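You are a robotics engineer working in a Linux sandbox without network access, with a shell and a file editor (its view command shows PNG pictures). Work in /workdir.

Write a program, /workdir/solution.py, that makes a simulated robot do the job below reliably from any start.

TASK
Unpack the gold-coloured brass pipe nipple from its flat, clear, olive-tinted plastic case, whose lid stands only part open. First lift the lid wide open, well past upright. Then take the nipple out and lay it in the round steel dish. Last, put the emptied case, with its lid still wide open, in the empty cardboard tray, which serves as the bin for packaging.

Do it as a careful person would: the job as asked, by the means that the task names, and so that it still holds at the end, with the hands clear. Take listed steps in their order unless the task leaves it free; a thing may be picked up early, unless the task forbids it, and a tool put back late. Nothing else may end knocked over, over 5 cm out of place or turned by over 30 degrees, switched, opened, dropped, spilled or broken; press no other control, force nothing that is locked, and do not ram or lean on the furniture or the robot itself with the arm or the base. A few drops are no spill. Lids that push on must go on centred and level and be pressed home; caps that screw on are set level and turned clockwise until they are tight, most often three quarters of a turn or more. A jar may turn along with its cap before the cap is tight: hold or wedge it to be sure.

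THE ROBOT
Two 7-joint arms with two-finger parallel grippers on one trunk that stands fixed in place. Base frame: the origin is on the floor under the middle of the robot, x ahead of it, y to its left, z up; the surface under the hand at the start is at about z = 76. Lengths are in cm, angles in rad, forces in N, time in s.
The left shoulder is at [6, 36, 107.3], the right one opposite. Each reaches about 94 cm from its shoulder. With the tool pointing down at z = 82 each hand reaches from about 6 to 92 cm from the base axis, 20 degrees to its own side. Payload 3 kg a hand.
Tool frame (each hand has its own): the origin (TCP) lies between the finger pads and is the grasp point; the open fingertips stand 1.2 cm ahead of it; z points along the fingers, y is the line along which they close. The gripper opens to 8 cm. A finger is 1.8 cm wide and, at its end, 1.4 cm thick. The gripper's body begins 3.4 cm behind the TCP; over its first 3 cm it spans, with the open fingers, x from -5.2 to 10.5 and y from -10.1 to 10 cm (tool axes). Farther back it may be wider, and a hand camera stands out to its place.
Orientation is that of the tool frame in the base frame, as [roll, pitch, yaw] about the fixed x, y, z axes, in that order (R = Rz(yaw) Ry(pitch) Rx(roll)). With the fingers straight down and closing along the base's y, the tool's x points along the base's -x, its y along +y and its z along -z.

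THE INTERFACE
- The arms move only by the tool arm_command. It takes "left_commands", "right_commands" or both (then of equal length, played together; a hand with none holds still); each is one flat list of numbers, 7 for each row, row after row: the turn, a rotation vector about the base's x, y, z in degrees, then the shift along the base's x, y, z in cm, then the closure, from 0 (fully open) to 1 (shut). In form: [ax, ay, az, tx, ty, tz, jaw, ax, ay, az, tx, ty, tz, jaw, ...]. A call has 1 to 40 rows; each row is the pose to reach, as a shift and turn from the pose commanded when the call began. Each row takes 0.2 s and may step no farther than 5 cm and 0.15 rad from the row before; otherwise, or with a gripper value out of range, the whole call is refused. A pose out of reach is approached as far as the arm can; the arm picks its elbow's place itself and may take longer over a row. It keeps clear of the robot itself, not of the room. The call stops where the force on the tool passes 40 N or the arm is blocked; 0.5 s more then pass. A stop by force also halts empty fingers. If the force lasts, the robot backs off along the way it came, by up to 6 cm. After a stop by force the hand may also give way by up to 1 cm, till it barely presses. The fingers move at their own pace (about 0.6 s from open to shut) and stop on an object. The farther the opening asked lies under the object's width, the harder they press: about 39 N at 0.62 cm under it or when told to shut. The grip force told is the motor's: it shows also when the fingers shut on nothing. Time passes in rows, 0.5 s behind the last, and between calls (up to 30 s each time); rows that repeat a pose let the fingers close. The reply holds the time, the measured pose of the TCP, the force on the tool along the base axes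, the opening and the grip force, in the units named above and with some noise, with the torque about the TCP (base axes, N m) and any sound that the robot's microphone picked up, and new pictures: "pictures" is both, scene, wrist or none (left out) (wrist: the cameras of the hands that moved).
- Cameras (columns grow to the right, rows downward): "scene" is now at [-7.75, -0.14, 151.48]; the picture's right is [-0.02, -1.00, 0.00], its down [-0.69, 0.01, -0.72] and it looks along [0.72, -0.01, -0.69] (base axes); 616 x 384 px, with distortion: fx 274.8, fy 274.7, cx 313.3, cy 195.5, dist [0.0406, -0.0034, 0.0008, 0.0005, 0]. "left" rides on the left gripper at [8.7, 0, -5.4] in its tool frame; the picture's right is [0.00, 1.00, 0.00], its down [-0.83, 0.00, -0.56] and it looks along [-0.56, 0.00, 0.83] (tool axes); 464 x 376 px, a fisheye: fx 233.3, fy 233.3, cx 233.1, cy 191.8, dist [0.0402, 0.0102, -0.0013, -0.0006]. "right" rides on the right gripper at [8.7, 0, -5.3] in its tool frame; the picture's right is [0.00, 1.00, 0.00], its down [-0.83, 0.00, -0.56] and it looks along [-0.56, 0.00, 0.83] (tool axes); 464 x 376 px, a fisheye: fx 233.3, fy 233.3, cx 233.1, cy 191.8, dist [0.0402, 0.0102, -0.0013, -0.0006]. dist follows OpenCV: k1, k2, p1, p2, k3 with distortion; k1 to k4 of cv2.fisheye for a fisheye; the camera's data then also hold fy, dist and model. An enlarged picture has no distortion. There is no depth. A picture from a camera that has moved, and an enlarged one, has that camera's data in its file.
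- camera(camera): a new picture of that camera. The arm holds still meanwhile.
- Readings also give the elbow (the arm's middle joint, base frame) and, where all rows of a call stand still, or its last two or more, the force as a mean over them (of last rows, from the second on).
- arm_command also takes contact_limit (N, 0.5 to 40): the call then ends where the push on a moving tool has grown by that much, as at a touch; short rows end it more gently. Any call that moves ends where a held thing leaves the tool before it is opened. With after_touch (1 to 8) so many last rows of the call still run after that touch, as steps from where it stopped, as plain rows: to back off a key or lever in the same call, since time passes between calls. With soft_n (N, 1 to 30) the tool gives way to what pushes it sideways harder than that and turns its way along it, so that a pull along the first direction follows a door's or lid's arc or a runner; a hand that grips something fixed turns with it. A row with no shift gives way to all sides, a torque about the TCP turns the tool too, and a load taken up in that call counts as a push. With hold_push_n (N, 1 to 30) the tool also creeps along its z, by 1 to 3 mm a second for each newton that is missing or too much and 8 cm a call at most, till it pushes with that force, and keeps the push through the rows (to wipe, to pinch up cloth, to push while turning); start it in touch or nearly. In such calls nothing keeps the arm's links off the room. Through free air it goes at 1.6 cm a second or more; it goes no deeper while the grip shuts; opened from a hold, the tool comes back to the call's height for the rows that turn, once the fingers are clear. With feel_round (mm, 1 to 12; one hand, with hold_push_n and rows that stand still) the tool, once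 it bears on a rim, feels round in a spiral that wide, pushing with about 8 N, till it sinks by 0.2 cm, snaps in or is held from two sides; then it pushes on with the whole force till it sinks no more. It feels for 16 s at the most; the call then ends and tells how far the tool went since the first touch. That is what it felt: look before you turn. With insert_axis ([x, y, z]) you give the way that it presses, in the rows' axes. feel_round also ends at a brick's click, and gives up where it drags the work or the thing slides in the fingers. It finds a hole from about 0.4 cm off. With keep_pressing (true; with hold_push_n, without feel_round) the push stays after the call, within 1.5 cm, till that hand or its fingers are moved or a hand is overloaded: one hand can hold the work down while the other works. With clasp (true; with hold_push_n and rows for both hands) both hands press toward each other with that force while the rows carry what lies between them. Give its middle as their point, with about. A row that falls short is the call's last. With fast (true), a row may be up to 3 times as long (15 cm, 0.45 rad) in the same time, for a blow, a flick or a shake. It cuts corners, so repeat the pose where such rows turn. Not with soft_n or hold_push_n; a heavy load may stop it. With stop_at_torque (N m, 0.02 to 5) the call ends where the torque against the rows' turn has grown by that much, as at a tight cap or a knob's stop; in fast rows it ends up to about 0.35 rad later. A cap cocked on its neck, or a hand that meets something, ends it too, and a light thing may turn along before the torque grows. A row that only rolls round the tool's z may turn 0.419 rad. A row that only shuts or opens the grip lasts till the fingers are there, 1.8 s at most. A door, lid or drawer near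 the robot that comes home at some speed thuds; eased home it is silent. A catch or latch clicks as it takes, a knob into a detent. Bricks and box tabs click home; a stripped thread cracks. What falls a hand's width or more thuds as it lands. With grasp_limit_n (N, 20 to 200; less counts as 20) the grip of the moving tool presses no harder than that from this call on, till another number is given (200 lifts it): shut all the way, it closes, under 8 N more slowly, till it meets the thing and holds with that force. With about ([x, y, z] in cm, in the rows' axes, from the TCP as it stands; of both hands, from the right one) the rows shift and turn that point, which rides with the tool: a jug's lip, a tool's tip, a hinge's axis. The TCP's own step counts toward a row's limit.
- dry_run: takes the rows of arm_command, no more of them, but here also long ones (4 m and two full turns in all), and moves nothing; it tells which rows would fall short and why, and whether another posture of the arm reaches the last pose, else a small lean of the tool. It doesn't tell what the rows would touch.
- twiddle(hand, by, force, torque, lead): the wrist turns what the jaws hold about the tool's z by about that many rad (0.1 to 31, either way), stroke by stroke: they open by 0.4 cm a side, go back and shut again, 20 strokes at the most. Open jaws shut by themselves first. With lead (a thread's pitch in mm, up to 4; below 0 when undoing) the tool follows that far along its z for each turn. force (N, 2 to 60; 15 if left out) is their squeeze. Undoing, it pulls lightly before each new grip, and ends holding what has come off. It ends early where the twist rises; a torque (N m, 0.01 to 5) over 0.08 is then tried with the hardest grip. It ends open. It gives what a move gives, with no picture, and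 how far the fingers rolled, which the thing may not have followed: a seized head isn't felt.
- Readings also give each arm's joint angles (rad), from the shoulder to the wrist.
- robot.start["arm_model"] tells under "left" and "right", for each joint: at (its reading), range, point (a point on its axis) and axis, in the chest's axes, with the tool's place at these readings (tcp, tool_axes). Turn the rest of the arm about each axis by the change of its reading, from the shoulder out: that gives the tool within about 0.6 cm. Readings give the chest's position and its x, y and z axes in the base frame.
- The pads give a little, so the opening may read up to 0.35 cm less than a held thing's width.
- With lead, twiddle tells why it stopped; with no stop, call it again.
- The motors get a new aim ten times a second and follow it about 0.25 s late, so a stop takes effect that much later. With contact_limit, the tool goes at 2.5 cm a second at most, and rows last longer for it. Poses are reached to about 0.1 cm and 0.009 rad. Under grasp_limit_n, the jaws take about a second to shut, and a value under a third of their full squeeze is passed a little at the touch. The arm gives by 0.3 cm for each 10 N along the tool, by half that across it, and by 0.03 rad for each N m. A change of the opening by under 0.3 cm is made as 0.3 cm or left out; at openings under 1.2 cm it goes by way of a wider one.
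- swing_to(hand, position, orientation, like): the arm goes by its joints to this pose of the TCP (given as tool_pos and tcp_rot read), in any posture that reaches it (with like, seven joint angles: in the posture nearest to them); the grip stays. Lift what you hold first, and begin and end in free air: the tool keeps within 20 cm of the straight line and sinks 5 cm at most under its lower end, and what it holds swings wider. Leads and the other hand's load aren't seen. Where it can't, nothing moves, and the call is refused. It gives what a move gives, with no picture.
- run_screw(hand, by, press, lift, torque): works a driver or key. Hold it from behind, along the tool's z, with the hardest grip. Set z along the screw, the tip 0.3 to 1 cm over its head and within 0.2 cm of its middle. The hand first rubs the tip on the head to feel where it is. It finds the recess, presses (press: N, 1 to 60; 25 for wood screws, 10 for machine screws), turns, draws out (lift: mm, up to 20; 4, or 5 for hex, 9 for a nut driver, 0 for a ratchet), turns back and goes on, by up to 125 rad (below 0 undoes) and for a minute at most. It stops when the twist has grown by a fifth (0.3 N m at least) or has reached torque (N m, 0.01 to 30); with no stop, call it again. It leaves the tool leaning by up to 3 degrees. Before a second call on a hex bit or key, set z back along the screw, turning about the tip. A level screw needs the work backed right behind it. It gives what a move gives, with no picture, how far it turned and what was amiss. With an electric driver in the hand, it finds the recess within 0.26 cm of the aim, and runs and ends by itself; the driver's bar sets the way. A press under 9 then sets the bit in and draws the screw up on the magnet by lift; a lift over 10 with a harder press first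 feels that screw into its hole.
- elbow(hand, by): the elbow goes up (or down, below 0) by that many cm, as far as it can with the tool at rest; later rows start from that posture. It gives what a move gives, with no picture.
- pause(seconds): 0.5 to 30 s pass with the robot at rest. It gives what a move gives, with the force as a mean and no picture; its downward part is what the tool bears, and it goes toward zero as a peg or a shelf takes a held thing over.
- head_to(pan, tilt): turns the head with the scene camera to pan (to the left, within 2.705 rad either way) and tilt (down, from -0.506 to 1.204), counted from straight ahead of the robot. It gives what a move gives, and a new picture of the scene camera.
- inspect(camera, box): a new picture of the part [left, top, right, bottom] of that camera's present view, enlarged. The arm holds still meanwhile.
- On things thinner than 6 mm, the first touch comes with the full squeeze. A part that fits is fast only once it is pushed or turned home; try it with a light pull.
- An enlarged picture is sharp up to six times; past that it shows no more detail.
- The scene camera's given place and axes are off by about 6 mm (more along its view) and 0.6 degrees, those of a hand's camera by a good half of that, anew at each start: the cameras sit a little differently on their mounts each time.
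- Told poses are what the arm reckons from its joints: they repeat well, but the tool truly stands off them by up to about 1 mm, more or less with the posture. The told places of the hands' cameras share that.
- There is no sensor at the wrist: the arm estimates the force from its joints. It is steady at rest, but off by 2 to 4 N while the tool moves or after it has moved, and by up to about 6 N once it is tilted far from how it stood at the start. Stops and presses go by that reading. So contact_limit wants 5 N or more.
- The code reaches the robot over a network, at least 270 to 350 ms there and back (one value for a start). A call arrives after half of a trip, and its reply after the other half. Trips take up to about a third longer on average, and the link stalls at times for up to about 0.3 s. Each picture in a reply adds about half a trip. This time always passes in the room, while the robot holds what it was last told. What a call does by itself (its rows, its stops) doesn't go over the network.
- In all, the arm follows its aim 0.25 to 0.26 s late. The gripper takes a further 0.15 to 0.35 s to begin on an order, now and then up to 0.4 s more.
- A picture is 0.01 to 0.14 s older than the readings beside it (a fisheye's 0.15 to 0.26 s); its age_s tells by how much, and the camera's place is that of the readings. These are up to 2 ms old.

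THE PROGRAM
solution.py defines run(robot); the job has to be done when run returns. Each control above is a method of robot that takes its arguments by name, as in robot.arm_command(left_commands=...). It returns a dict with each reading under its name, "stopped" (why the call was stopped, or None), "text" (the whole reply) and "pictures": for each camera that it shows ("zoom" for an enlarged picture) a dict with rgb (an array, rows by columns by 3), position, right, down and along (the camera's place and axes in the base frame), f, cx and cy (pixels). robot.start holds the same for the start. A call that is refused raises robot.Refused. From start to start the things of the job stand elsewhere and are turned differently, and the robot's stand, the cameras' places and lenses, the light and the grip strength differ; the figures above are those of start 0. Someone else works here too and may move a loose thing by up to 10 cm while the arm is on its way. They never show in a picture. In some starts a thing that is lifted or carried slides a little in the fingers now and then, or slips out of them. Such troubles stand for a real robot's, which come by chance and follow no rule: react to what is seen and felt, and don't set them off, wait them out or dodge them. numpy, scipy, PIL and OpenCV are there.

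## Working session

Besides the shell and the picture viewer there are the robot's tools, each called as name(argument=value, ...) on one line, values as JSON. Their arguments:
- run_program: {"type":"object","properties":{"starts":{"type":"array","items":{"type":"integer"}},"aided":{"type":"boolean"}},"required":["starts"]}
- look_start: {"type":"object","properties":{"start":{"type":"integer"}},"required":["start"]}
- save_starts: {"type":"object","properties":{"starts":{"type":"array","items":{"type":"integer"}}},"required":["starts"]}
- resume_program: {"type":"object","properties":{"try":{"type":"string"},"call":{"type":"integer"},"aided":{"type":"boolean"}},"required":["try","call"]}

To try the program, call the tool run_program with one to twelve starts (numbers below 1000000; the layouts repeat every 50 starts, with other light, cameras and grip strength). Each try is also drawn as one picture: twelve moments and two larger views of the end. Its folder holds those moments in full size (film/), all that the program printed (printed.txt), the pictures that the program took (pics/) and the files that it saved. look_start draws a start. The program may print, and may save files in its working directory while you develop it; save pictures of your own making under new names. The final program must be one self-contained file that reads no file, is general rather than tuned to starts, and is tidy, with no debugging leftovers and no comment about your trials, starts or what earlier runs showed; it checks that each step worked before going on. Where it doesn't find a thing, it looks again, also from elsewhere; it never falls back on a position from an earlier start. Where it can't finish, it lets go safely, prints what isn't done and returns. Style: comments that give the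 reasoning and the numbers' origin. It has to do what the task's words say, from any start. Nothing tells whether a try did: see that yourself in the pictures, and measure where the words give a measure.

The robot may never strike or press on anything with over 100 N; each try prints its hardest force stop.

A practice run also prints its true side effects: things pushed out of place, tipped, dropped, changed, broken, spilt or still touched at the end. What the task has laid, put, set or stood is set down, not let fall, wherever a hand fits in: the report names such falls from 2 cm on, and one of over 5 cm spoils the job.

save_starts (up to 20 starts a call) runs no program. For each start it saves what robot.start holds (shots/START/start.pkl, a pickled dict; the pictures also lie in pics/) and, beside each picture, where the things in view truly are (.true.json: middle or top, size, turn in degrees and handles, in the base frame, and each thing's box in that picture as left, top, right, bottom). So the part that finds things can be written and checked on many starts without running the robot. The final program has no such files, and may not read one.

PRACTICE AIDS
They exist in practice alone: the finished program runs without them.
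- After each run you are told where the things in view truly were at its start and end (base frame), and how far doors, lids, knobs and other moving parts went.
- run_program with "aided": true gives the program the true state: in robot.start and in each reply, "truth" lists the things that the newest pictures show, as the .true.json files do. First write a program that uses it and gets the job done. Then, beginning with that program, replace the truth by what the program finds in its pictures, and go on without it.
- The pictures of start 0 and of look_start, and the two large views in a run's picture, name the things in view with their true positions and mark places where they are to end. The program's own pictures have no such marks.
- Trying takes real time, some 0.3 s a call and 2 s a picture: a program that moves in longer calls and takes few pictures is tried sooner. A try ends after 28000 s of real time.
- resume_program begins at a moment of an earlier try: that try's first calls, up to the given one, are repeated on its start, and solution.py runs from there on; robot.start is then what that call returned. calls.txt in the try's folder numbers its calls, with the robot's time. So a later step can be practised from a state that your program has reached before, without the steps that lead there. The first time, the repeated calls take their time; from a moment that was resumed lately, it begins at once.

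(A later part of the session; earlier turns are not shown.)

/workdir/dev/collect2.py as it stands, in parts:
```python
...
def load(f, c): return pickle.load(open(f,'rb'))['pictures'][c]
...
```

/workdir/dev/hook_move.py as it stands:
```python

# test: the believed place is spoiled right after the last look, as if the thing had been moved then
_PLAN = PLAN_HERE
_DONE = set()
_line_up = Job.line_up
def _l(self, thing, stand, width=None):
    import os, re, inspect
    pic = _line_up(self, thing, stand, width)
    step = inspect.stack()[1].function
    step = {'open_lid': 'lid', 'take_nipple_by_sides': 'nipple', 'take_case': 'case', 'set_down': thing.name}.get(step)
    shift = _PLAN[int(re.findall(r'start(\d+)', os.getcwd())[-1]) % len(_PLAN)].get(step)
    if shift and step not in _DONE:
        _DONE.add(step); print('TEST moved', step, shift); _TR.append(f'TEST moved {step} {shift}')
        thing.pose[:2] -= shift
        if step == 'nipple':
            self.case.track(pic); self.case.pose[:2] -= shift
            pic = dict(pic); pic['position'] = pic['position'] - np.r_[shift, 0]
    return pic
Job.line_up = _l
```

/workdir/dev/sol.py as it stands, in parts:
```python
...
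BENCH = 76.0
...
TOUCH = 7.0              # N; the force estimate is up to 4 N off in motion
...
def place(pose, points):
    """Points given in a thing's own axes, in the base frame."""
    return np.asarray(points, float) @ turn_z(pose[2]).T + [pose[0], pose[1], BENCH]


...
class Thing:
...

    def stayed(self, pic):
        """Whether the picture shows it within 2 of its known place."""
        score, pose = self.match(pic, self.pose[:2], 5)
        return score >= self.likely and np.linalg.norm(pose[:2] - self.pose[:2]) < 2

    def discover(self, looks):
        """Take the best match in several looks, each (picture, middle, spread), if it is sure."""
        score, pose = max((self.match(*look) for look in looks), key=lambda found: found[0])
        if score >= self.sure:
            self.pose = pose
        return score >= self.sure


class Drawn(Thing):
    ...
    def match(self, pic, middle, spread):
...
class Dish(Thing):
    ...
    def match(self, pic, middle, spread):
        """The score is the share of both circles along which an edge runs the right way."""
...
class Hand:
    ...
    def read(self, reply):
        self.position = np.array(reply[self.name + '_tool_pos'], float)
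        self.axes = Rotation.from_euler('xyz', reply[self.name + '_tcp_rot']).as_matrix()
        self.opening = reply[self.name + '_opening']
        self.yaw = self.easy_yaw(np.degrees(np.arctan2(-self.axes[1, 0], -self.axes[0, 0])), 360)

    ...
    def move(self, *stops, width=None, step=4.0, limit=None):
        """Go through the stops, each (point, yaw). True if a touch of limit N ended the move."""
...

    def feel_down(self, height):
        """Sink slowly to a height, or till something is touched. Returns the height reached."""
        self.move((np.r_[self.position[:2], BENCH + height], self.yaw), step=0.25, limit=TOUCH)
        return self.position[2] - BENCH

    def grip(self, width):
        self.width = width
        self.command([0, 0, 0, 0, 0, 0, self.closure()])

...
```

View /workdir/dev/close.png

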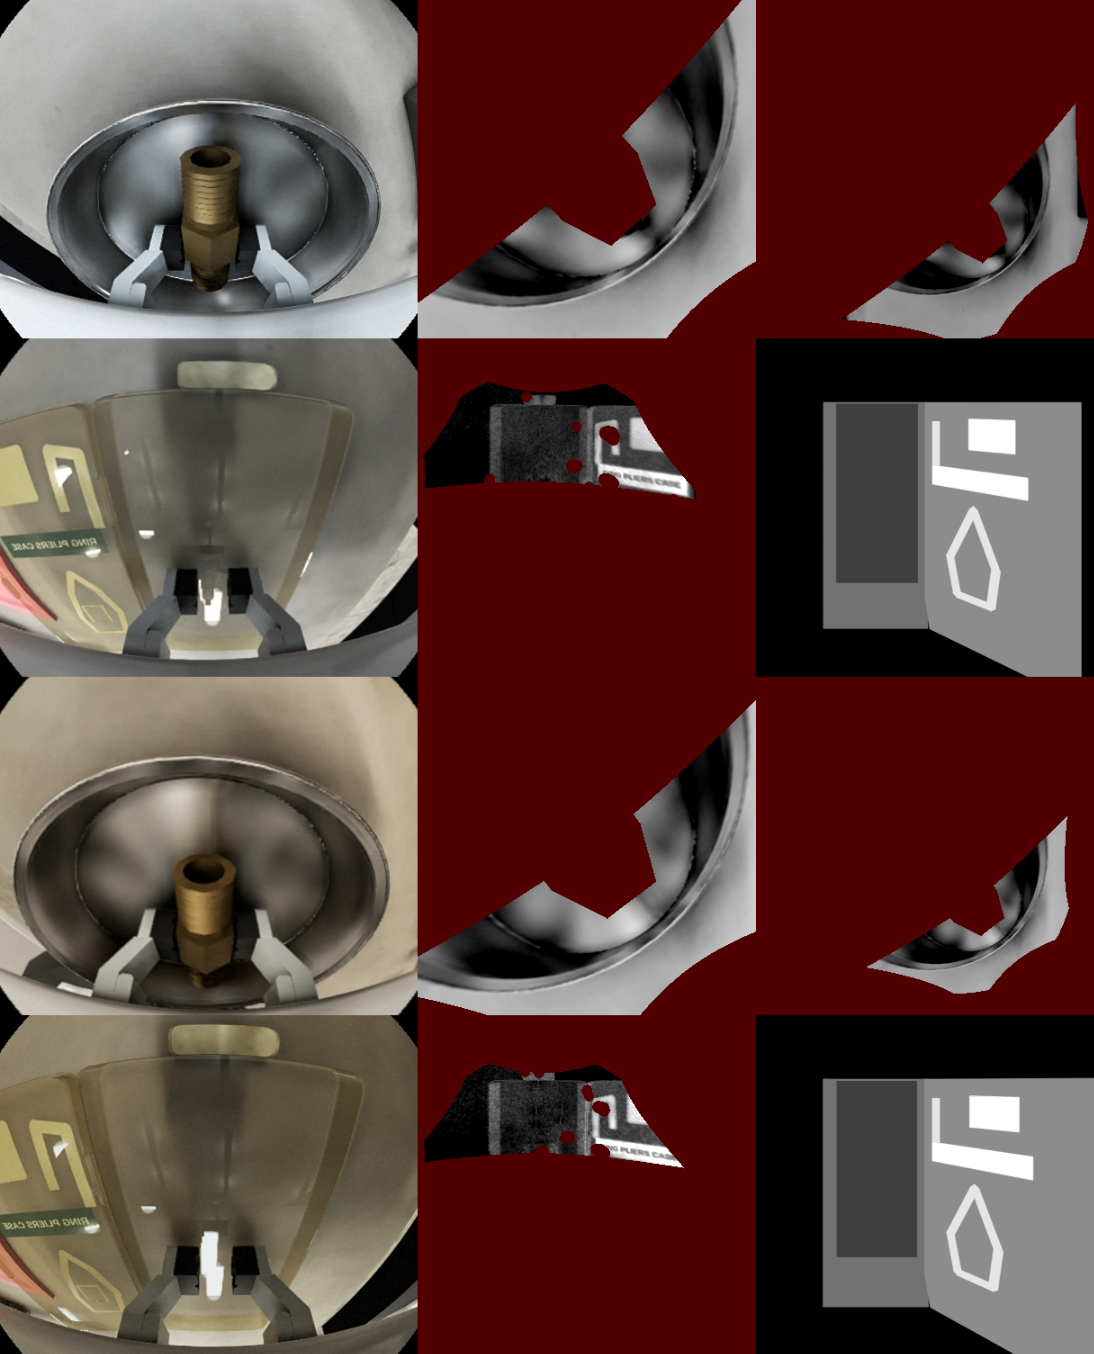

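```bash
cd /workdir; ls runs/021_start126; grep -n "40 N" runs/021_start126/calls.txt | cut -c1-600; sed -n 40,54p runs/021_start126/trace.txt | cut -c1-200; cat > dev/t_close.py <<'E'
import sys, pickle, glob, numpy as np, cv2
sys.path.insert(0,'dev'); import sol
np.set_printoptions(suppress=True, precision=1)
for f in sorted(glob.glob(sys.argv[1]+'/see.pkl')):
    L=pickle.load(open(f,'rb')); done=set()
    for e in L:
        if e['spread']==5 and e['pic'].get('model')=='fisheye' and e['name'] not in done:
            done.add(e['name']); T=dict(case=sol.Case,dish=sol.Dish)[e['name']]()
            for sp in (5,10):
                out=[]
                for sh in ((0,0),(4,0),(0,4),(8,0),(-8,0),(0,8),(0,-8)):
                    m=e['middle']+sh; s,p=T.match(e['pic'],m,sp)
                    out.append(f"{s:.2f}/{np.linalg.norm(p[:2]-m):.1f}")
                print(f[-16:-8],e['name'],sp,*out)
E
python dev/t_close.py 'runs/021*'
```

```text
calls.txt
film
film.png
pics
printed.txt
see.pkl
solution.py
trace.txt
73.5 left rows 4 lim None -> [45.65, 18.93, 97.97] yaw -90 op 8.0 F [2.4, -0.7, -0.3]  
73.5 SEE nipple fisheye eye [ 45.  27. 102.] spread 15 score 0.98 pose [ 45.5  18.9 117.4] err [0.06 0.08 0.43] 0.2s
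73.5 SEE dish fisheye eye [ 45.  27. 102.] spread 15 score 0.49 pose [51.  30.6  0. ] err [ 0.  -0.1  0. ] 0.1s
76.9 left rows 9 lim None -> [45.46, 18.84, 84.13] yaw -63 op 4.2 F [1.6, 0.9, 0.2]  
76.9 SEE nipple fisheye eye [42. 25. 88.] spread 15 score 0.95 pose [ 45.4  18.9 117. ] err [-0.01  0.13  0.04] 0.1s
76.9 SEE case fisheye eye [42. 25. 88.] spread 15 score 0.11 pose [ 39.4  10.9  22.1 120.7] err [-14.48  15.86  22.1  -48.67   0.  ] 0.4s
79.4 left rows 3 lim None -> [45.45, 19.01, 83.91] yaw -63 op 4.2 F [1.6, -0.4, 1.5]  
84.4 left rows 21 lim 7.0 -> [45.43, 18.96, 78.9] yaw -63 op 4.2 F [2.5, 1.1, 1.8]  
86.2 left rows 2 lim None -> [45.41, 18.96, 78.85] yaw -63 op 3.4 F [1.7, 1.9, 0.2]  
88.6 left rows 8 lim 7.0 -> [45.39, 19.04, 77.25] yaw -63 op 3.4 F [2.0, 0.9, 0.4] stopped in row 8 (left hand): the force on the tool passed its limit at 40 N (the readings 
89.6 left rows 1 lim None -> [45.39, 19.03, 77.52] yaw -63 op 3.4 F [-0.4, -0.2, -0.3]  
91.1 left rows 1 lim None -> [45.38, 19.03, 77.5] yaw -63 op 2.52 F [-0.6, -0.2, -0.4]  
92.7 left rows 4 lim None -> [45.37, 19.06, 83.5] yaw -63 op 2.52 F [0.8, 0.1, -3.4]  
95.0 left rows 7 lim None -> [51.05, 30.64, 83.49] yaw -63 op 2.52 F [0.1, -0.3, -2.7]  
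95.0 SEE dish fisheye eye [47. 37. 88.] spread 15 score 0.63 pose [51.  30.6  0. ] err [ 0.  -0.1  0. ] 0.1s
start122 dish 5 0.29/1.6 0.29/2.4 0.29/4.5 0.20/5.0 0.16/5.0 0.09/5.0 0.13/5.1
start122 dish 10 0.29/1.6 0.29/2.4 0.29/4.5 0.29/6.4 0.29/9.6 0.29/8.4 0.29/8.0
start122 case 5 0.37/0.1 0.37/4.0 0.37/3.9 0.36/8.0 0.37/8.0 0.27/9.9 0.37/8.1
start122 case 10 0.37/0.2 0.37/4.0 0.37/3.9 0.37/8.1 0.36/8.0 0.37/8.0 0.37/8.1
start124 dish 5 0.28/0.4 0.28/4.4 0.28/4.2 0.13/5.0 0.10/5.1 0.06/5.1 0.12/5.1
start124 dish 10 0.28/0.4 0.28/4.4 0.28/4.2 0.28/8.4 0.28/7.6 0.28/8.2 0.28/7.8
start124 case 5 0.31/0.7 0.30/3.9 0.30/3.8 0.22/5.6 0.31/8.2 0.23/9.7 0.30/8.2
start124 case 10 0.31/0.7 0.30/3.8 0.30/3.8 0.30/7.9 0.30/8.1 0.30/7.8 0.30/8.2
start126 dish 5 0.24/0.3 0.24/3.8 0.24/4.2 0.14/5.2 0.10/6.1 0.06/4.5 0.11/5.7
start126 dish 10 0.24/0.3 0.24/3.8 0.24/4.2 0.24/7.8 0.24/8.2 0.24/8.2 0.24/7.8
start126 case 5 0.29/0.6 0.25/4.3 0.31/3.8 0.14/7.0 0.31/8.1 0.31/7.9 0.30/8.2
start126 case 10 0.30/0.7 0.30/3.9 0.30/3.9 0.30/8.0 0.30/8.1 0.31/7.8 0.31/8.2
```

```bash
cd /workdir; python - <<'E'
s=open('dev/sol.py').read()
old=s[s.index("    def stayed(self, pic):"):s.index("    def discover(self, looks):")]
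new='''    def stayed(self, pic):
        """Whether the best match is still within 2.5 of its known place.

        From close up only a quarter of it is in sight, so the score itself says little.
        """
        _, pose = self.match(pic, self.pose[:2], 10)
        return np.linalg.norm(pose[:2] - self.pose[:2]) < 2.5

'''
s=s.replace(old,new)
old=s[s.index("    def feel_down(self, height):"):s.index("    def grip(self, width):")]
new='''    def feel_down(self, height):
        """Sink slowly to a height, or till something is touched. Returns the height reached."""
        goal = np.r_[self.position[:2], BENCH + height]
        step = np.clip((self.position[2] - goal[2]) / 20, 0.1, 0.25)    # slowest near the hard bench
        self.move((goal, self.yaw), step=step, limit=TOUCH)
        return self.position[2] - BENCH

'''
s=s.replace(old,new)
open('dev/sol.py','w').write(s)
E
(cat dev/sol.py dev/debug_tail.py; sed "s/PLAN_HERE/[dict(case=(-8,0)),dict(lid=(5,0)),dict(nipple=(0,3)),dict(dish=(6,0)),dict(tray=(-8,0))]/" dev/hook_move.py) > solution.py; python -c "import solution"
```

```text
(no output)
```

run_program(starts=[150,151,152,153,154], aided=true)

```text
start 150: the program ran to its end; ended at 222 s after 108 calls; force stops 0; side effects: flat sold was pushed out of place; picture: runs/022_start150/film.png
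truly, at the start (base frame, cm): clear pliers case lid middle [53.3, 0.0, 81.6], turned to 71.0 degrees (shut 0.0, open 170.0); pipe nipple middle [51.7, -0.1, 77.4], turned -90.0 degrees; dish top [48.9, 29.4, 77.4], turned 139.0 degrees; clear pliers case middle [49.8, -0.4, 76.7], turned -180.0 degrees; sold tray top [50.0, -33.0, 76.5], turned 0.0 degrees; steel bench block middle [67.0, 30.0, 77.1], turned -90.0 degrees; steel parts dish middle [48.9, 29.4, 78.1], turned 139.0 degrees; wire brush middle [75.0, 17.0, 78.0], turned 0.0 degrees; sold tray middle [50.0, -33.0, 78.9], turned 0.0 degrees; machinist riser block middle [78.0, 30.0, 77.1], turned -90.0 degrees; loose impact socket middle [66.0, 44.0, 78.8], turned -90.0 degrees; coin middle [63.0, -19.0, 76.1], turned -90.0 degrees; lot ticket middle [68.0, -28.0, 76.0], turned -90.0 degrees; chrome socket middle [75.0, 44.0, 78.0], turned -90.0 degrees; microfibre cloth middle [76.2, -3.2, 76.3], its own corners [[64.8, 8.6, 76.3], [64.3, -13.8, 76.3], [86.9, -14.5, 76.3], [87.4, 7.9, 76.4]], 100% lying open; lapping plate middle [90.0, 30.0, 76.7], turned -90.0 degrees
truly, at the end (base frame, cm): clear pliers case lid middle [40.6, -33.5, 78.2], turned to 163.3 degrees (shut 0.0, open 170.0); pipe nipple middle [48.8, 28.7, 78.6], turned -89.0 degrees; dish top [48.9, 29.4, 77.4], turned 140.0 degrees; clear pliers case middle [32.3, -33.5, 77.1], turned 177.0 degrees; sold tray top [40.5, -33.5, 76.4], turned -3.0 degrees; steel parts dish middle [48.9, 29.4, 78.1], turned 140.0 degrees; sold tray middle [40.5, -33.5, 78.7], turned -3.0 degrees; loose impact socket middle [66.0, 44.0, 78.8], turned -90.0 degrees; steel flat bar middle [45.0, -57.0, 76.4], turned -90.0 degrees; steel bench block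 middle [67.0, 30.0, 77.1], turned -90.0 degrees; oily rag middle [66.5, -53.1, 76.1], its own corners [[54.3, -41.5, 76.1], [54.9, -65.2, 76.1], [78.4, -65.1, 76.1], [78.2, -41.1, 76.1]], 100% lying open; lot ticket middle [68.0, -28.0, 76.0], turned -90.0 degrees; chrome socket middle [75.0, 44.0, 78.0], turned -90.0 degrees; coin middle [63.0, -19.0, 76.1], turned -90.0 degrees; oil sprayer trigger middle [62.3, -78.0, 98.5], turned to -0.0 degrees (shut 0.0, open 20.0); machinist riser block middle [78.0, 30.0, 77.1], turned -90.0 degrees
truly, parts that move: clear pliers case lid turns from 0 (shut) to 170 (open) degrees: 71 at the start, 71 to 170 on the way, 163.3 at the end; pliers handle turns from 0 (shut) to 32 (open) degrees: 0.8 at the start, 0.8 to 1.2 on the way, 0.8 at the end; oil sprayer trigger turns from 0 (shut) to 20 (open) degrees: -0 at the start, -0 to -0 on the way, -0 at the end; vice jaw slides from 0 (shut) to 80 (open) mm: 0 at the start, 0 to 0 on the way, 0 at the end
TEST moved case (-8, 0)
While trying to put the open case in the tray: the case did not seem to rest in the tray.
While trying to put the open case in the tray: the case did not seem to rest in the tray.
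While trying to put the open case in the tray: the case did not seem to rest in the tray.
While trying to put the open case in the tray: the case did not seem to lie round the fingers.
Done: the nipple lies in the dish and the open case in the tray.

start 151: the program ran to its end; ended at 180 s after 81 calls; force stops 0; side effects: none; picture: runs/022_start151/film.png
truly, at the start (base frame, cm): clear pliers case lid middle [48.3, 0.0, 81.6], turned to 71.0 degrees (shut 0.0, open 170.0); pipe nipple middle [46.7, -0.1, 77.4], turned -90.0 degrees; dish top [41.3, 20.4, 77.4], turned -36.0 degrees; clear pliers case middle [44.8, -0.4, 76.7], turned -180.0 degrees; sold tray top [45.0, -33.0, 76.5], turned 0.0 degrees; steel bench block middle [62.0, 30.0, 77.1], turned -90.0 degrees; wire brush middle [70.0, 17.0, 78.0], turned 0.0 degrees; machinist riser block middle [73.0, 30.0, 77.1], turned -90.0 degrees; loose impact socket middle [61.0, 44.0, 78.8], turned -90.0 degrees; steel parts dish middle [41.3, 20.4, 78.1], turned -36.0 degrees; lot ticket middle [63.0, -28.0, 76.0], turned -90.0 degrees; coin middle [58.0, -19.0, 76.1], turned -90.0 degrees; chrome socket middle [70.0, 44.0, 78.0], turned -90.0 degrees; rubber stamp middle [81.0, -23.0, 79.9], turned -90.0 degrees; spray bottle trigger middle [89.3, 42.0, 98.5], turned to -0.0 degrees (shut 0.0, open 20.0); ink pad middle [82.0, -36.0, 76.8], turned -90.0 degrees
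truly, at the end (base frame, cm): clear pliers case lid middle [48.7, -33.2, 77.9], turned to 170.0 degrees (shut 0.0, open 170.0); pipe nipple middle [41.2, 20.1, 78.6], turned -89.0 degrees; dish top [41.3, 20.4, 77.4], turned -36.0 degrees; clear pliers case middle [40.4, -33.4, 77.1], turned 179.0 degrees; sold tray top [45.0, -33.0, 76.5], turned 0.0 degrees; loose impact socket middle [61.0, 44.0, 78.8], turned -90.0 degrees; sold tray middle [45.0, -33.0, 78.8], turned 0.0 degrees; steel bench block middle [62.0, 30.0, 77.1], turned -90.0 degrees; chrome socket middle [70.0, 44.0, 78.0], turned -90.0 degrees; oily rag middle [61.9, -53.3, 76.1], its own corners [[50.1, -41.3, 76.1], [50.0, -65.1, 76.1], [73.3, -65.6, 76.1], [74.0, -41.6, 76.1]], 100% lying open; lot ticket middle [63.0, -28.0, 76.0], turned -90.0 degrees; steel flat bar middle [40.0, -57.0, 76.4], turned -90.0 degrees; steel parts dish middle [41.3, 20.4, 78.1], turned -36.0 degrees; machinist riser block middle [73.0, 30.0, 77.1], turned -90.0 degrees; pliers handle middle [70.6, 55.3, 77.0], turned to 0.8 degrees (shut 0.0, open 32.0); greasy socket middle [78.0, 44.0, 78.5], turned -90.0 degrees
truly, parts that move: clear pliers case lid turns from 0 (shut) to 170 (open) degrees: 71 at the start, 71 to 170 on the way, 170 at the end; spray bottle trigger turns from 0 (shut) to 20 (open) degrees: -0 at the start, -0 to -0 on the way, -0 at the end; pliers handle turns from 0 (shut) to 32 (open) degrees: 0.8 at the start, 0.8 to 1.2 on the way, 0.8 at the end; oil sprayer trigger turns from 0 (shut) to 20 (open) degrees: -0 at the start, -0 to -0 on the way, -0 at the end
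TEST moved lid (5, 0)
While trying to open the lid: the fingers met something other than the lid.
While trying to put the open case in the tray: the case did not seem to rest in the tray.
Done: the nipple lies in the dish and the open case in the tray.

start 152: the program ran to its end; ended at 196 s after 96 calls; force stops 0; side effects: none; picture: runs/022_start152/film.png
truly, at the start (base frame, cm): clear pliers case lid middle [53.3, 5.0, 81.6], turned to 71.0 degrees (shut 0.0, open 170.0); pipe nipple middle [51.7, 4.9, 77.4], turned -90.0 degrees; dish top [47.5, 41.6, 77.4], turned -92.0 degrees; clear pliers case middle [49.8, 4.6, 76.7], turned -180.0 degrees; sold tray top [50.0, -28.0, 76.5], turned 0.0 degrees; steel parts dish middle [47.5, 41.6, 78.1], turned -92.0 degrees; lot ticket middle [68.0, -23.0, 76.0], turned -90.0 degrees; coin middle [63.0, -14.0, 76.1], turned -90.0 degrees; steel bench block middle [67.0, 35.0, 77.1], turned -90.0 degrees; loose impact socket middle [66.0, 49.0, 78.8], turned -90.0 degrees; rubber stamp middle [86.0, -18.0, 79.9], turned -90.0 degrees; sold tray middle [50.0, -28.0, 78.9], turned 0.0 degrees; chrome socket middle [75.0, 49.0, 78.0], turned -90.0 degrees; machinist riser block middle [78.0, 35.0, 77.1], turned -90.0 degrees; ink pad middle [87.0, -31.0, 76.8], turned -90.0 degrees; microfibre cloth middle [76.2, 1.8, 76.3], its own corners [[64.8, 13.6, 76.3], [64.3, -8.9, 76.3], [86.9, -9.5, 76.3], [87.4, 12.9, 76.4]], 100% lying open
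truly, at the end (base frame, cm): clear pliers case lid middle [53.6, -28.6, 77.9], turned to 170.0 degrees (shut 0.0, open 170.0); pipe nipple middle [47.3, 43.7, 78.6], turned -93.0 degrees; dish top [47.5, 41.6, 77.4], turned -92.0 degrees; clear pliers case middle [45.3, -28.9, 77.1], turned 180.0 degrees; sold tray top [50.0, -28.0, 76.5], turned 0.0 degrees; steel parts dish middle [47.5, 41.6, 78.1], turned -92.0 degrees; sold tray middle [50.0, -28.0, 78.8], turned 0.0 degrees; steel flat bar middle [45.0, -52.0, 76.4], turned -90.0 degrees; loose impact socket middle [66.0, 49.0, 78.8], turned -90.0 degrees; steel bench block middle [67.0, 35.0, 77.1], turned -90.0 degrees; oily rag middle [66.9, -48.3, 76.1], its own corners [[55.1, -36.3, 76.1], [55.0, -60.1, 76.1], [78.3, -60.6, 76.1], [79.0, -36.6, 76.1]], 100% lying open; oil sprayer trigger middle [62.3, -73.0, 98.5], turned to -0.0 degrees (shut 0.0, open 20.0); chrome socket middle [75.0, 49.0, 78.0], turned -90.0 degrees; lot ticket middle [68.0, -23.0, 76.0], turned -90.0 degrees; machinist riser block middle [78.0, 35.0, 77.1], turned -90.0 degrees; vice jaw middle [37.5, -71.0, 83.0], slid to 0.0 (shut 0.0, open 8.0)
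truly, parts that move: clear pliers case lid turns from 0 (shut) to 170 (open) degrees: 71 at the start, 71 to 170 on the way, 170 at the end; vice jaw slides from 0 (shut) to 80 (open) mm: 0 at the start, 0 to 0 on the way, 0 at the end; oil sprayer trigger turns from 0 (shut) to 20 (open) degrees: -0 at the start, -0 to -0 on the way, -0 at the end; pliers handle turns from 0 (shut) to 32 (open) degrees: 1.2 at the start, 0.8 to 1.2 on the way, 0.8 at the end
TEST moved nipple (0, 3)
While trying to put the open case in the tray: the case did not seem to rest in the tray.
Done: the nipple lies in the dish and the open case in the tray.

start 153: the program ran to its end; ended at 159 s after 73 calls; force stops 0; side effects: none; picture: runs/022_start153/film.png
truly, at the start (base frame, cm): clear pliers case lid middle [48.3, 5.0, 81.6], turned to 71.0 degrees (shut 0.0, open 170.0); pipe nipple middle [46.7, 4.9, 77.4], turned -90.0 degrees; dish top [43.0, 50.5, 77.4], turned -103.0 degrees; clear pliers case middle [44.8, 4.6, 76.7], turned -180.0 degrees; sold tray top [45.0, -28.0, 76.5], turned 0.0 degrees; lot ticket middle [63.0, -23.0, 76.0], turned -90.0 degrees; rubber stamp middle [81.0, -18.0, 79.9], turned -90.0 degrees; coin middle [58.0, -14.0, 76.1], turned -90.0 degrees; ink pad middle [82.0, -31.0, 76.8], turned -90.0 degrees; steel bench block middle [62.0, 35.0, 77.1], turned -90.0 degrees; steel parts dish middle [43.0, 50.5, 78.1], turned -103.0 degrees; sold tray middle [45.0, -28.0, 78.9], turned 0.0 degrees; microfibre cloth middle [71.2, 1.8, 76.3], its own corners [[59.8, 13.6, 76.3], [59.3, -8.8, 76.3], [81.9, -9.5, 76.3], [82.4, 12.9, 76.4]], 100% lying open; loose impact socket middle [61.0, 49.0, 78.8], turned -90.0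 degrees; oily rag middle [62.0, -48.3, 76.1], its own corners [[50.1, -36.3, 76.1], [50.0, -60.1, 76.1], [73.4, -60.6, 76.1], [74.0, -36.6, 76.1]], 100% lying open; wire brush middle [70.0, 22.0, 78.0], turned 0.0 degrees
truly, at the end (base frame, cm): clear pliers case lid middle [49.2, -27.8, 77.9], turned to 169.9 degrees (shut 0.0, open 170.0); pipe nipple middle [43.0, 50.3, 78.6], turned -89.0 degrees; dish top [43.0, 50.5, 77.4], turned -102.0 degrees; clear pliers case middle [40.9, -28.1, 77.2], turned 179.0 degrees; sold tray top [45.0, -28.0, 76.5], turned 0.0 degrees; loose impact socket middle [61.0, 49.0, 78.8], turned -90.0 degrees; steel parts dish middle [43.0, 50.5, 78.1], turned -102.0 degrees; sold tray middle [45.0, -28.0, 78.8], turned 0.0 degrees; steel bench block middle [62.0, 35.0, 77.1], turned -90.0 degrees; oily rag middle [62.0, -48.3, 76.1], its own corners [[50.1, -36.3, 76.1], [50.0, -60.1, 76.1], [73.4, -60.6, 76.1], [74.0, -36.6, 76.1]], 100% lying open; steel flat bar middle [40.0, -52.0, 76.4], turned -90.0 degrees; oil sprayer trigger middle [57.3, -73.0, 98.5], turned to -0.0 degrees (shut 0.0, open 20.0); chrome socket middle [70.0, 49.0, 78.0], turned -90.0 degrees; lot ticket middle [63.0, -23.0, 76.0], turned -90.0 degrees; machinist riser block middle [73.0, 35.0, 77.1], turned -90.0 degrees; greasy socket middle [78.0, 49.0, 78.5], turned -90.0 degrees
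truly, parts that move: clear pliers case lid turns from 0 (shut) to 170 (open) degrees: 71 at the start, 71 to 170 on the way, 169.9 at the end; oil sprayer trigger turns from 0 (shut) to 20 (open) degrees: -0 at the start, -0 to -0 on the way, -0 at the end; vice jaw slides from 0 (shut) to 80 (open) mm: 0 at the start, 0 to 0 on the way, 0 at the end; pliers handle turns from 0 (shut) to 32 (open) degrees: 1.2 at the start, 0.8 to 1.2 on the way, 0.8 at the end
TEST moved dish (6, 0)
While trying to lay the nipple in the dish: the nipple did not seem to rest in the dish.
Done: the nipple lies in the dish and the open case in the tray.

start 154: the program ran to its end; ended at 183 s after 87 calls; force stops 0; side effects: none; picture: runs/022_start154/film.png
truly, at the start (base frame, cm): clear pliers case lid middle [58.3, -5.0, 81.6], turned to 71.0 degrees (shut 0.0, open 170.0); pipe nipple middle [56.7, -5.1, 77.4], turned -90.0 degrees; dish top [56.2, 29.7, 77.4], turned 87.0 degrees; clear pliers case middle [54.8, -5.4, 76.7], turned -180.0 degrees; sold tray top [55.0, -38.0, 76.5], turned 0.0 degrees; steel bench block middle [72.0, 25.0, 77.1], turned -90.0 degrees; steel parts dish middle [56.2, 29.7, 78.1], turned 87.0 degrees; loose impact socket middle [71.0, 39.0, 78.8], turned -90.0 degrees; sold tray middle [55.0, -38.0, 78.9], turned 0.0 degrees; coin middle [68.0, -24.0, 76.1], turned -90.0 degrees; machinist riser block middle [83.0, 25.0, 77.1], turned -90.0 degrees; chrome socket middle [80.0, 39.0, 78.0], turned -90.0 degrees; wire brush middle [80.0, 12.0, 78.0], turned 0.0 degrees; lot ticket middle [73.0, -33.0, 76.0], turned -90.0 degrees; greasy socket middle [88.0, 39.0, 78.5], turned -90.0 degrees; pliers handle middle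 [80.6, 50.3, 77.0], turned to 0.8 degrees (shut 0.0, open 32.0)
truly, at the end (base frame, cm): clear pliers case lid middle [59.3, -37.7, 77.9], turned to 169.9 degrees (shut 0.0, open 170.0); pipe nipple middle [56.4, 29.5, 78.6], turned -88.0 degrees; dish top [56.2, 29.7, 77.4], turned 87.0 degrees; clear pliers case middle [51.1, -38.0, 77.1], turned 179.0 degrees; sold tray top [55.8, -38.0, 76.5], turned 0.0 degrees; sold tray middle [55.8, -38.0, 78.8], turned 0.0 degrees; steel parts dish middle [56.2, 29.7, 78.1], turned 87.0 degrees; loose impact socket middle [71.0, 39.0, 78.8], turned -90.0 degrees; steel flat bar middle [50.0, -62.0, 76.4], turned -90.0 degrees; lot ticket middle [73.0, -33.0, 76.0], turned -90.0 degrees; steel bench block middle [72.0, 25.0, 77.1], turned -90.0 degrees; chrome socket middle [80.0, 39.0, 78.0], turned -90.0 degrees; oily rag middle [72.3, -58.4, 76.1], its own corners [[60.8, -46.3, 76.1], [60.1, -69.9, 76.1], [83.6, -70.8, 76.1], [84.4, -46.8, 76.1]], 99% lying open; flat screwdriver middle [79.5, 59.0, 77.6], turned 0.0 degrees; pliers handle middle [80.6, 50.3, 77.0], turned to 0.8 degrees (shut 0.0, open 32.0); combination pliers middle [79.4, 52.6, 76.9], turned 0.0 degrees
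truly, parts that move: clear pliers case lid turns from 0 (shut) to 170 (open) degrees: 71 at the start, 71 to 170 on the way, 169.9 at the end; pliers handle turns from 0 (shut) to 32 (open) degrees: 0.8 at the start, 0.8 to 1.2 on the way, 0.8 at the end
TEST moved tray (-8, 0)
While trying to put the open case in the tray: the case did not seem to rest in the tray.
Done: the nipple lies in the dish and the open case in the tray.
```

```bash
cd /workdir; grep -n -A70 "TEST moved" runs/022_start150/trace.txt | cut -c1-190; for s in 1 2 3 4; do grep -h "spread 10 " runs/022_start15$s/trace.txt | cut -c1-170; echo; done
```

```text
55:TEST moved case (-8, 0)
56-100.3 right rows 5 lim None -> [57.97, -0.08, 82.07] yaw 91 op 1.48 F [0.3, 0.3, 1.1]  
57-105.2 right rows 21 lim 7.0 -> [57.99, 0.0, 77.77] yaw 91 op 1.48 F [-0.2, 0.4, 1.6] stopped in row 20 (right hand): the force on the tool changed by as much as was asked; the 
58-106.1 right rows 1 lim None -> [57.98, -0.06, 78.05] yaw 91 op 1.48 F [1.1, -1.1, -0.1]  
59-106.1 SEE case fisheye eye [58. -9. 83.] spread 10 score 0.23 pose [ 61.4   0.4 183.6 152.2] err [   7.26    0.44 -176.43  -17.76    0.  ] 0.7s
60-113.1 right rows 1 lim None -> [57.98, -0.04, 78.05] yaw 91 op 5.22 F [1.2, -1.1, -0.4]  
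61-114.7 right rows 4 lim None -> [57.9, -0.04, 85.03] yaw 91 op 5.22 F [1.5, 0.4, -2.0]  
62-118.3 right rows 14 lim None -> [46.13, -33.58, 84.98] yaw 90 op 5.22 F [1.1, 1.1, -0.2]  
63-118.3 SEE tray zoom eye [ -8.  -1. 150.] spread 15 score 0.95 pose [ 50.1 -33.5  -0.5] err [ 0.11 -0.55 -0.54] 0.1s
64-120.3 right rows 3 lim None -> [46.05, -33.5, 84.96] yaw 89 op 5.22 F [0.9, 0.6, -0.1]  
65-127.3 right rows 32 lim 7.0 -> [46.12, -33.46, 78.07] yaw 89 op 5.22 F [0.6, 1.3, 2.3] stopped in row 31 (right hand): the force on the tool changed by as much as was asked; the 
66-127.3 SEE tray zoom eye [ -8.  -1. 150.] spread 10 score 0.77 pose [ 47.6 -33.6 178.5] err [ 0.1  -0.44 -0.51] 0.1s
67-129.4 right rows 4 lim None -> [46.0, -33.49, 84.93] yaw 89 op 5.22 F [1.4, 0.1, -1.3]  
68-130.8 right rows 3 lim None -> [46.04, -33.46, 85.04] yaw 89 op 5.22 F [1.7, -0.1, -1.1]  
69-130.8 SEE tray zoom eye [ -8.  -1. 150.] spread 15 score 0.95 pose [ 47.6 -33.6  -1.6] err [ 0.07 -0.43 -0.59] 0.1s
70-132.8 right rows 3 lim None -> [43.55, -33.61, 84.99] yaw 89 op 5.22 F [2.2, 0.4, 0.2]  
71-132.8 SEE tray zoom eye [ -8.  -1. 150.] spread 15 score 0.94 pose [ 47.6 -33.6  -1.4] err [ 0.05 -0.45 -0.37] 0.1s
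72-134.8 right rows 3 lim None -> [43.45, -33.61, 84.97] yaw 88 op 5.22 F [3.0, 0.3, -0.5]  
73-141.3 right rows 32 lim 7.0 -> [43.47, -33.57, 78.5] yaw 88 op 5.22 F [1.0, 0.5, 2.2] stopped in row 29 (right hand): the force on the tool changed by as much as was asked; the 
74-141.3 SEE tray zoom eye [ -8.  -1. 150.] spread 10 score 0.69 pose [ 44.2 -30.5  92.2] err [ -1.48   2.76 -85.84] 0.1s
75-143.4 right rows 4 lim None -> [43.43, -33.59, 85.0] yaw 88 op 5.22 F [1.1, -0.8, -1.6]  
76-144.8 right rows 3 lim None -> [43.5, -33.6, 84.99] yaw 89 op 5.22 F [1.1, 0.9, -0.2]  
77-144.8 SEE tray zoom eye [ -8.  -1. 150.] spread 15 score 0.94 pose [ 45.5 -33.8  -2.6] err [ 0.02 -0.37 -0.56] 0.1s
78-146.9 right rows 3 lim None -> [41.44, -33.6, 85.01] yaw 88 op 5.22 F [2.7, 0.1, -0.8]  
79-153.0 right rows 32 lim 7.0 -> [41.52, -33.59, 78.94] yaw 88 op 5.22 F [1.7, -0.3, 1.8] stopped in row 27 (right hand): the force on the tool changed by as much as was asked; the 
80-153.0 SEE tray zoom eye [ -8.  -1. 150.] spread 10 score 0.70 pose [ 44.7 -30.   87.5] err [-0.13  3.38 89.47] 0.1s
81-155.2 right rows 4 lim None -> [41.43, -33.56, 84.98] yaw 88 op 5.22 F [1.4, -0.3, -1.5]  
82-156.5 right rows 3 lim None -> [41.49, -33.57, 85.07] yaw 87 op 5.22 F [0.6, 0.0, -1.4]  
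83-156.5 SEE tray zoom eye [ -8.  -1. 150.] spread 15 score 0.95 pose [ 44.2 -33.8  -3.1] err [ 0.03 -0.45 -1.05] 0.1s
84-158.5 right rows 3 lim None -> [40.13, -33.72, 84.93] yaw 87 op 5.22 F [1.6, 0.6, 0.2]  
85-164.6 right rows 31 lim 7.0 -> [40.18, -33.68, 78.86] yaw 87 op 5.18 F [1.1, 1.1, 1.6] stopped in row 26 (right hand): the force on the tool changed by as much as was asked; the 
86-164.6 SEE tray zoom eye [ -8.  -1. 150.] spread 10 score 0.69 pose [ 42.6 -30.   86.6] err [-1.19  3.53 88.57] 0.1s
87-166.7 right rows 1 lim None -> [40.13, -33.68, 78.88] yaw 87 op 3.17 F [2.6, 1.4, 0.7]  
88-168.3 right rows 4 lim None -> [40.12, -33.69, 85.01] yaw 87 op 3.17 F [0.5, 0.4, 0.3]  
89-170.3 right rows 6 lim None -> [40.22, -33.66, 97.99] yaw 87 op 7.99 F [1.1, -0.8, 0.1]  
90-170.3 SEE case fisheye eye [ 40. -43. 103.] spread 15 score 0.70 pose [ 36.2 -33.4  -2.5 185.6] err [-0.1  -0.11  0.54 53.62  0.  ] 0.5s
91-175.2 right rows 15 lim None -> [40.19, -33.69, 98.0] yaw -3 op 7.99 F [0.2, 0.4, 0.5]  
92-175.2 SEE case fisheye eye [ 31. -33. 103.] spread 25 score 0.71 pose [ 36.3 -33.4  -2.4 217.3] err [-0.03 -0.09  0.56 85.3   0.  ] 0.8s
93-178.3 right rows 5 lim None -> [32.21, -33.24, 98.01] yaw -3 op 7.99 F [2.3, -0.1, 0.5]  
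94-178.3 SEE case fisheye eye [ 23. -33. 103.] spread 15 score 0.75 pose [ 35.9 -33.4 357.2 181.4] err [-0.42 -0.06  0.24 49.37  0.  ] 0.6s
95-181.4 right rows 6 lim None -> [44.19, -33.82, 98.06] yaw -3 op 7.99 F [0.2, 0.3, 0.2]  
96-181.4 SEE tray fisheye eye [ 35. -33. 103.] spread 15 score 0.81 pose [ 42.3 -33.9 177.4] err [-0.22 -0.39  0.4 ] 0.1s
97-183.4 right rows 3 lim None -> [42.3, -33.95, 98.01] yaw -2 op 7.99 F [2.1, 0.3, 1.2]  
98-183.4 SEE tray fisheye eye [ 33. -33. 103.] spread 15 score 0.81 pose [ 42.7 -33.9  -3. ] err [ 0.2  -0.39  0.05] 0.1s
99-183.4 SEE tray zoom eye [ -8.  -1. 150.] spread 5 score 0.85 pose [ 42.6 -33.8 176.8] err [ 0.1  -0.29 -0.16] 0.1s
100-188.8 right rows 17 lim None -> [31.69, -33.16, 89.99] yaw 87 op 1.48 F [1.1, 0.0, 0.9]  
101-188.8 SEE case fisheye eye [ 31. -42.  95.] spread 15 score 0.64 pose [ 36.  -33.3  -5.3 175.8] err [-0.28 -0.04 -2.33 43.82  0.  ] 0.7s
102-194.2 right rows 17 lim None -> [31.87, -33.16, 97.96] yaw -3 op 1.48 F [-0.5, 0.2, -0.1]  
103-194.2 SEE case fisheye eye [ 23. -33. 103.] spread 25 score 0.74 pose [ 35.8 -33.5  -1.6 184.8] err [-0.49 -0.17  1.38 52.76  0.  ] 0.5s
104-199.9 right rows 19 lim None -> [31.61, -33.3, 82.0] yaw 88 op 1.48 F [1.5, -0.3, 2.1]  
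105-204.9 right rows 21 lim 7.0 -> [31.71, -33.35, 76.91] yaw 88 op 1.48 F [0.5, 1.6, 2.5]  
106-206.1 right rows 1 lim None -> [31.71, -33.35, 77.29] yaw 88 op 1.44 F [0.9, 0.3, 1.2]  
107-206.1 SEE case fisheye eye [ 31. -42.  82.] spread 10 score 0.06 pose [ 45.  -38.  263.8 150. ] err [  8.08  -4.68 -93.16  -8.58  -0.57] 0.5s
108-208.6 right rows 4 lim None -> [31.75, -33.41, 84.98] yaw 88 op 1.48 F [1.6, 0.9, 0.9]  
109-210.7 right rows 6 lim None -> [31.68, -33.25, 98.0] yaw 88 op 7.99 F [0.5, 0.6, -0.7]  
110-210.7 SEE case fisheye eye [ 31. -42. 103.] spread 15 score 0.84 pose [ 36.8 -33.1  -3.1 175.5] err [ 0.45  0.22 -0.13 12.21  0.  ] 0.8s
111-216.0 right rows 16 lim None -> [42.68, -33.94, 97.96] yaw -3 op 7.99 F [-1.0, 0.7, 1.2]  
112-216.0 SEE tray fisheye eye [ 34. -33. 103.] spread 15 score 0.76 pose [ 40.1 -33.6 177.6] err [-0.38 -0.1   0.61] 0.1s
113-217.9 right rows 3 lim None -> [40.12, -33.62, 98.03] yaw -2 op 7.99 F [2.8, 0.7, 0.0]  
114-217.9 SEE tray fisheye eye [ 31. -33. 103.] spread 15 score 0.77 pose [ 40.7 -33.8 177.2] err [ 0.25 -0.35  0.22] 0.1s
115-219.6 right rows 1 lim None -> [40.14, -33.61, 98.04] yaw -2 op 7.99 F [2.6, 0.6, 0.2]  
116-221.6 right rows 6 lim None -> [49.95, -40.04, 105.03] yaw -0 op 7.99 F [0.3, 0.7, 2.3]  
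95.4 SEE dish fisheye eye [41. 29. 84.] spread 10 score 0.24 pose [41.4 20.4  0. ] err [0.1 0.  0. ] 0.0s
130.9 SEE case fisheye eye [45. -8. 82.] spread 10 score 0.26 pose [49.   0.4  1.6 71.6] err [ -0.05   0.36   1.57 -97.03   0.  ] 0.7s
152.3 SEE tray zoom eye [ -9.   1. 150.] spread 10 score 0.58 pose [ 41.4 -29.1  89.9] err [-3.63  3.91 89.9 ] 0.1s
165.3 SEE tray zoom eye [ -9.   1. 150.] spread 10 score 0.58 pose [ 41.3 -29.1  89.9] err [-3.67  3.89 89.87] 0.1s

75.6 SEE dish fisheye eye [48. 51. 84.] spread 10 score 0.23 pose [47.6 41.8  0. ] err [0.1 0.2 0. ] 0.1s
109.6 SEE dish fisheye eye [47. 51. 84.] spread 10 score 0.23 pose [48.6 42.6  0. ] err [1.1 1.  0. ] 0.1s
148.1 SEE case fisheye eye [50. -4. 82.] spread 10 score 0.30 pose [54.1  5.3  1.9 70.9] err [  0.24   0.28   1.86 -98.24   0.  ] 0.5s
169.1 SEE tray zoom eye [ -7.  -2. 150.] spread 10 score 0.57 pose [ 45.5 -24.8  90.4] err [ -4.47   3.25 -89.61] 0.1s
181.4 SEE tray zoom eye [ -7.  -2. 150.] spread 10 score 0.56 pose [ 45.6 -24.8  90.8] err [ -4.44   3.18 -89.23] 0.1s

87.0 SEE dish fisheye eye [43. 59. 84.] spread 10 score 0.29 pose [44.2 51.4  0. ] err [1.2 0.9 0. ] 0.1s
121.6 SEE case fisheye eye [45. -4. 83.] spread 10 score 0.39 pose [ 49.1   4.9  -2.  178.4] err [ 0.2  -0.09 -2.03  8.66  0.  ] 0.4s
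142.9 SEE tray zoom eye [ -8.  -0. 150.] spread 10 score 0.81 pose [ 45.1 -28.1 179.4] err [ 0.06 -0.06 -0.57] 0.1s

74.7 SEE dish fisheye eye [56. 38. 84.] spread 10 score 0.22 pose [56.4 29.8  0. ] err [0.2 0.1 0. ] 0.1s
107.9 SEE case fisheye eye [ 55. -14.  83.] spread 10 score 0.30 pose [ 59.3  -5.2  -2.9 180.6] err [ 0.39 -0.24 -2.92 11.    0.  ] 0.7s
129.4 SEE tray zoom eye [-10.   0. 150.] spread 10 score 0.96 pose [ 55.5 -38.2  -0.2] err [-0.34 -0.15 -0.16] 0.1s
144.5 SEE tray zoom eye [-10.   0. 150.] spread 10 score 0.78 pose [ 55.4 -38.1 179.7] err [-0.41 -0.08 -0.34] 0.1s
```

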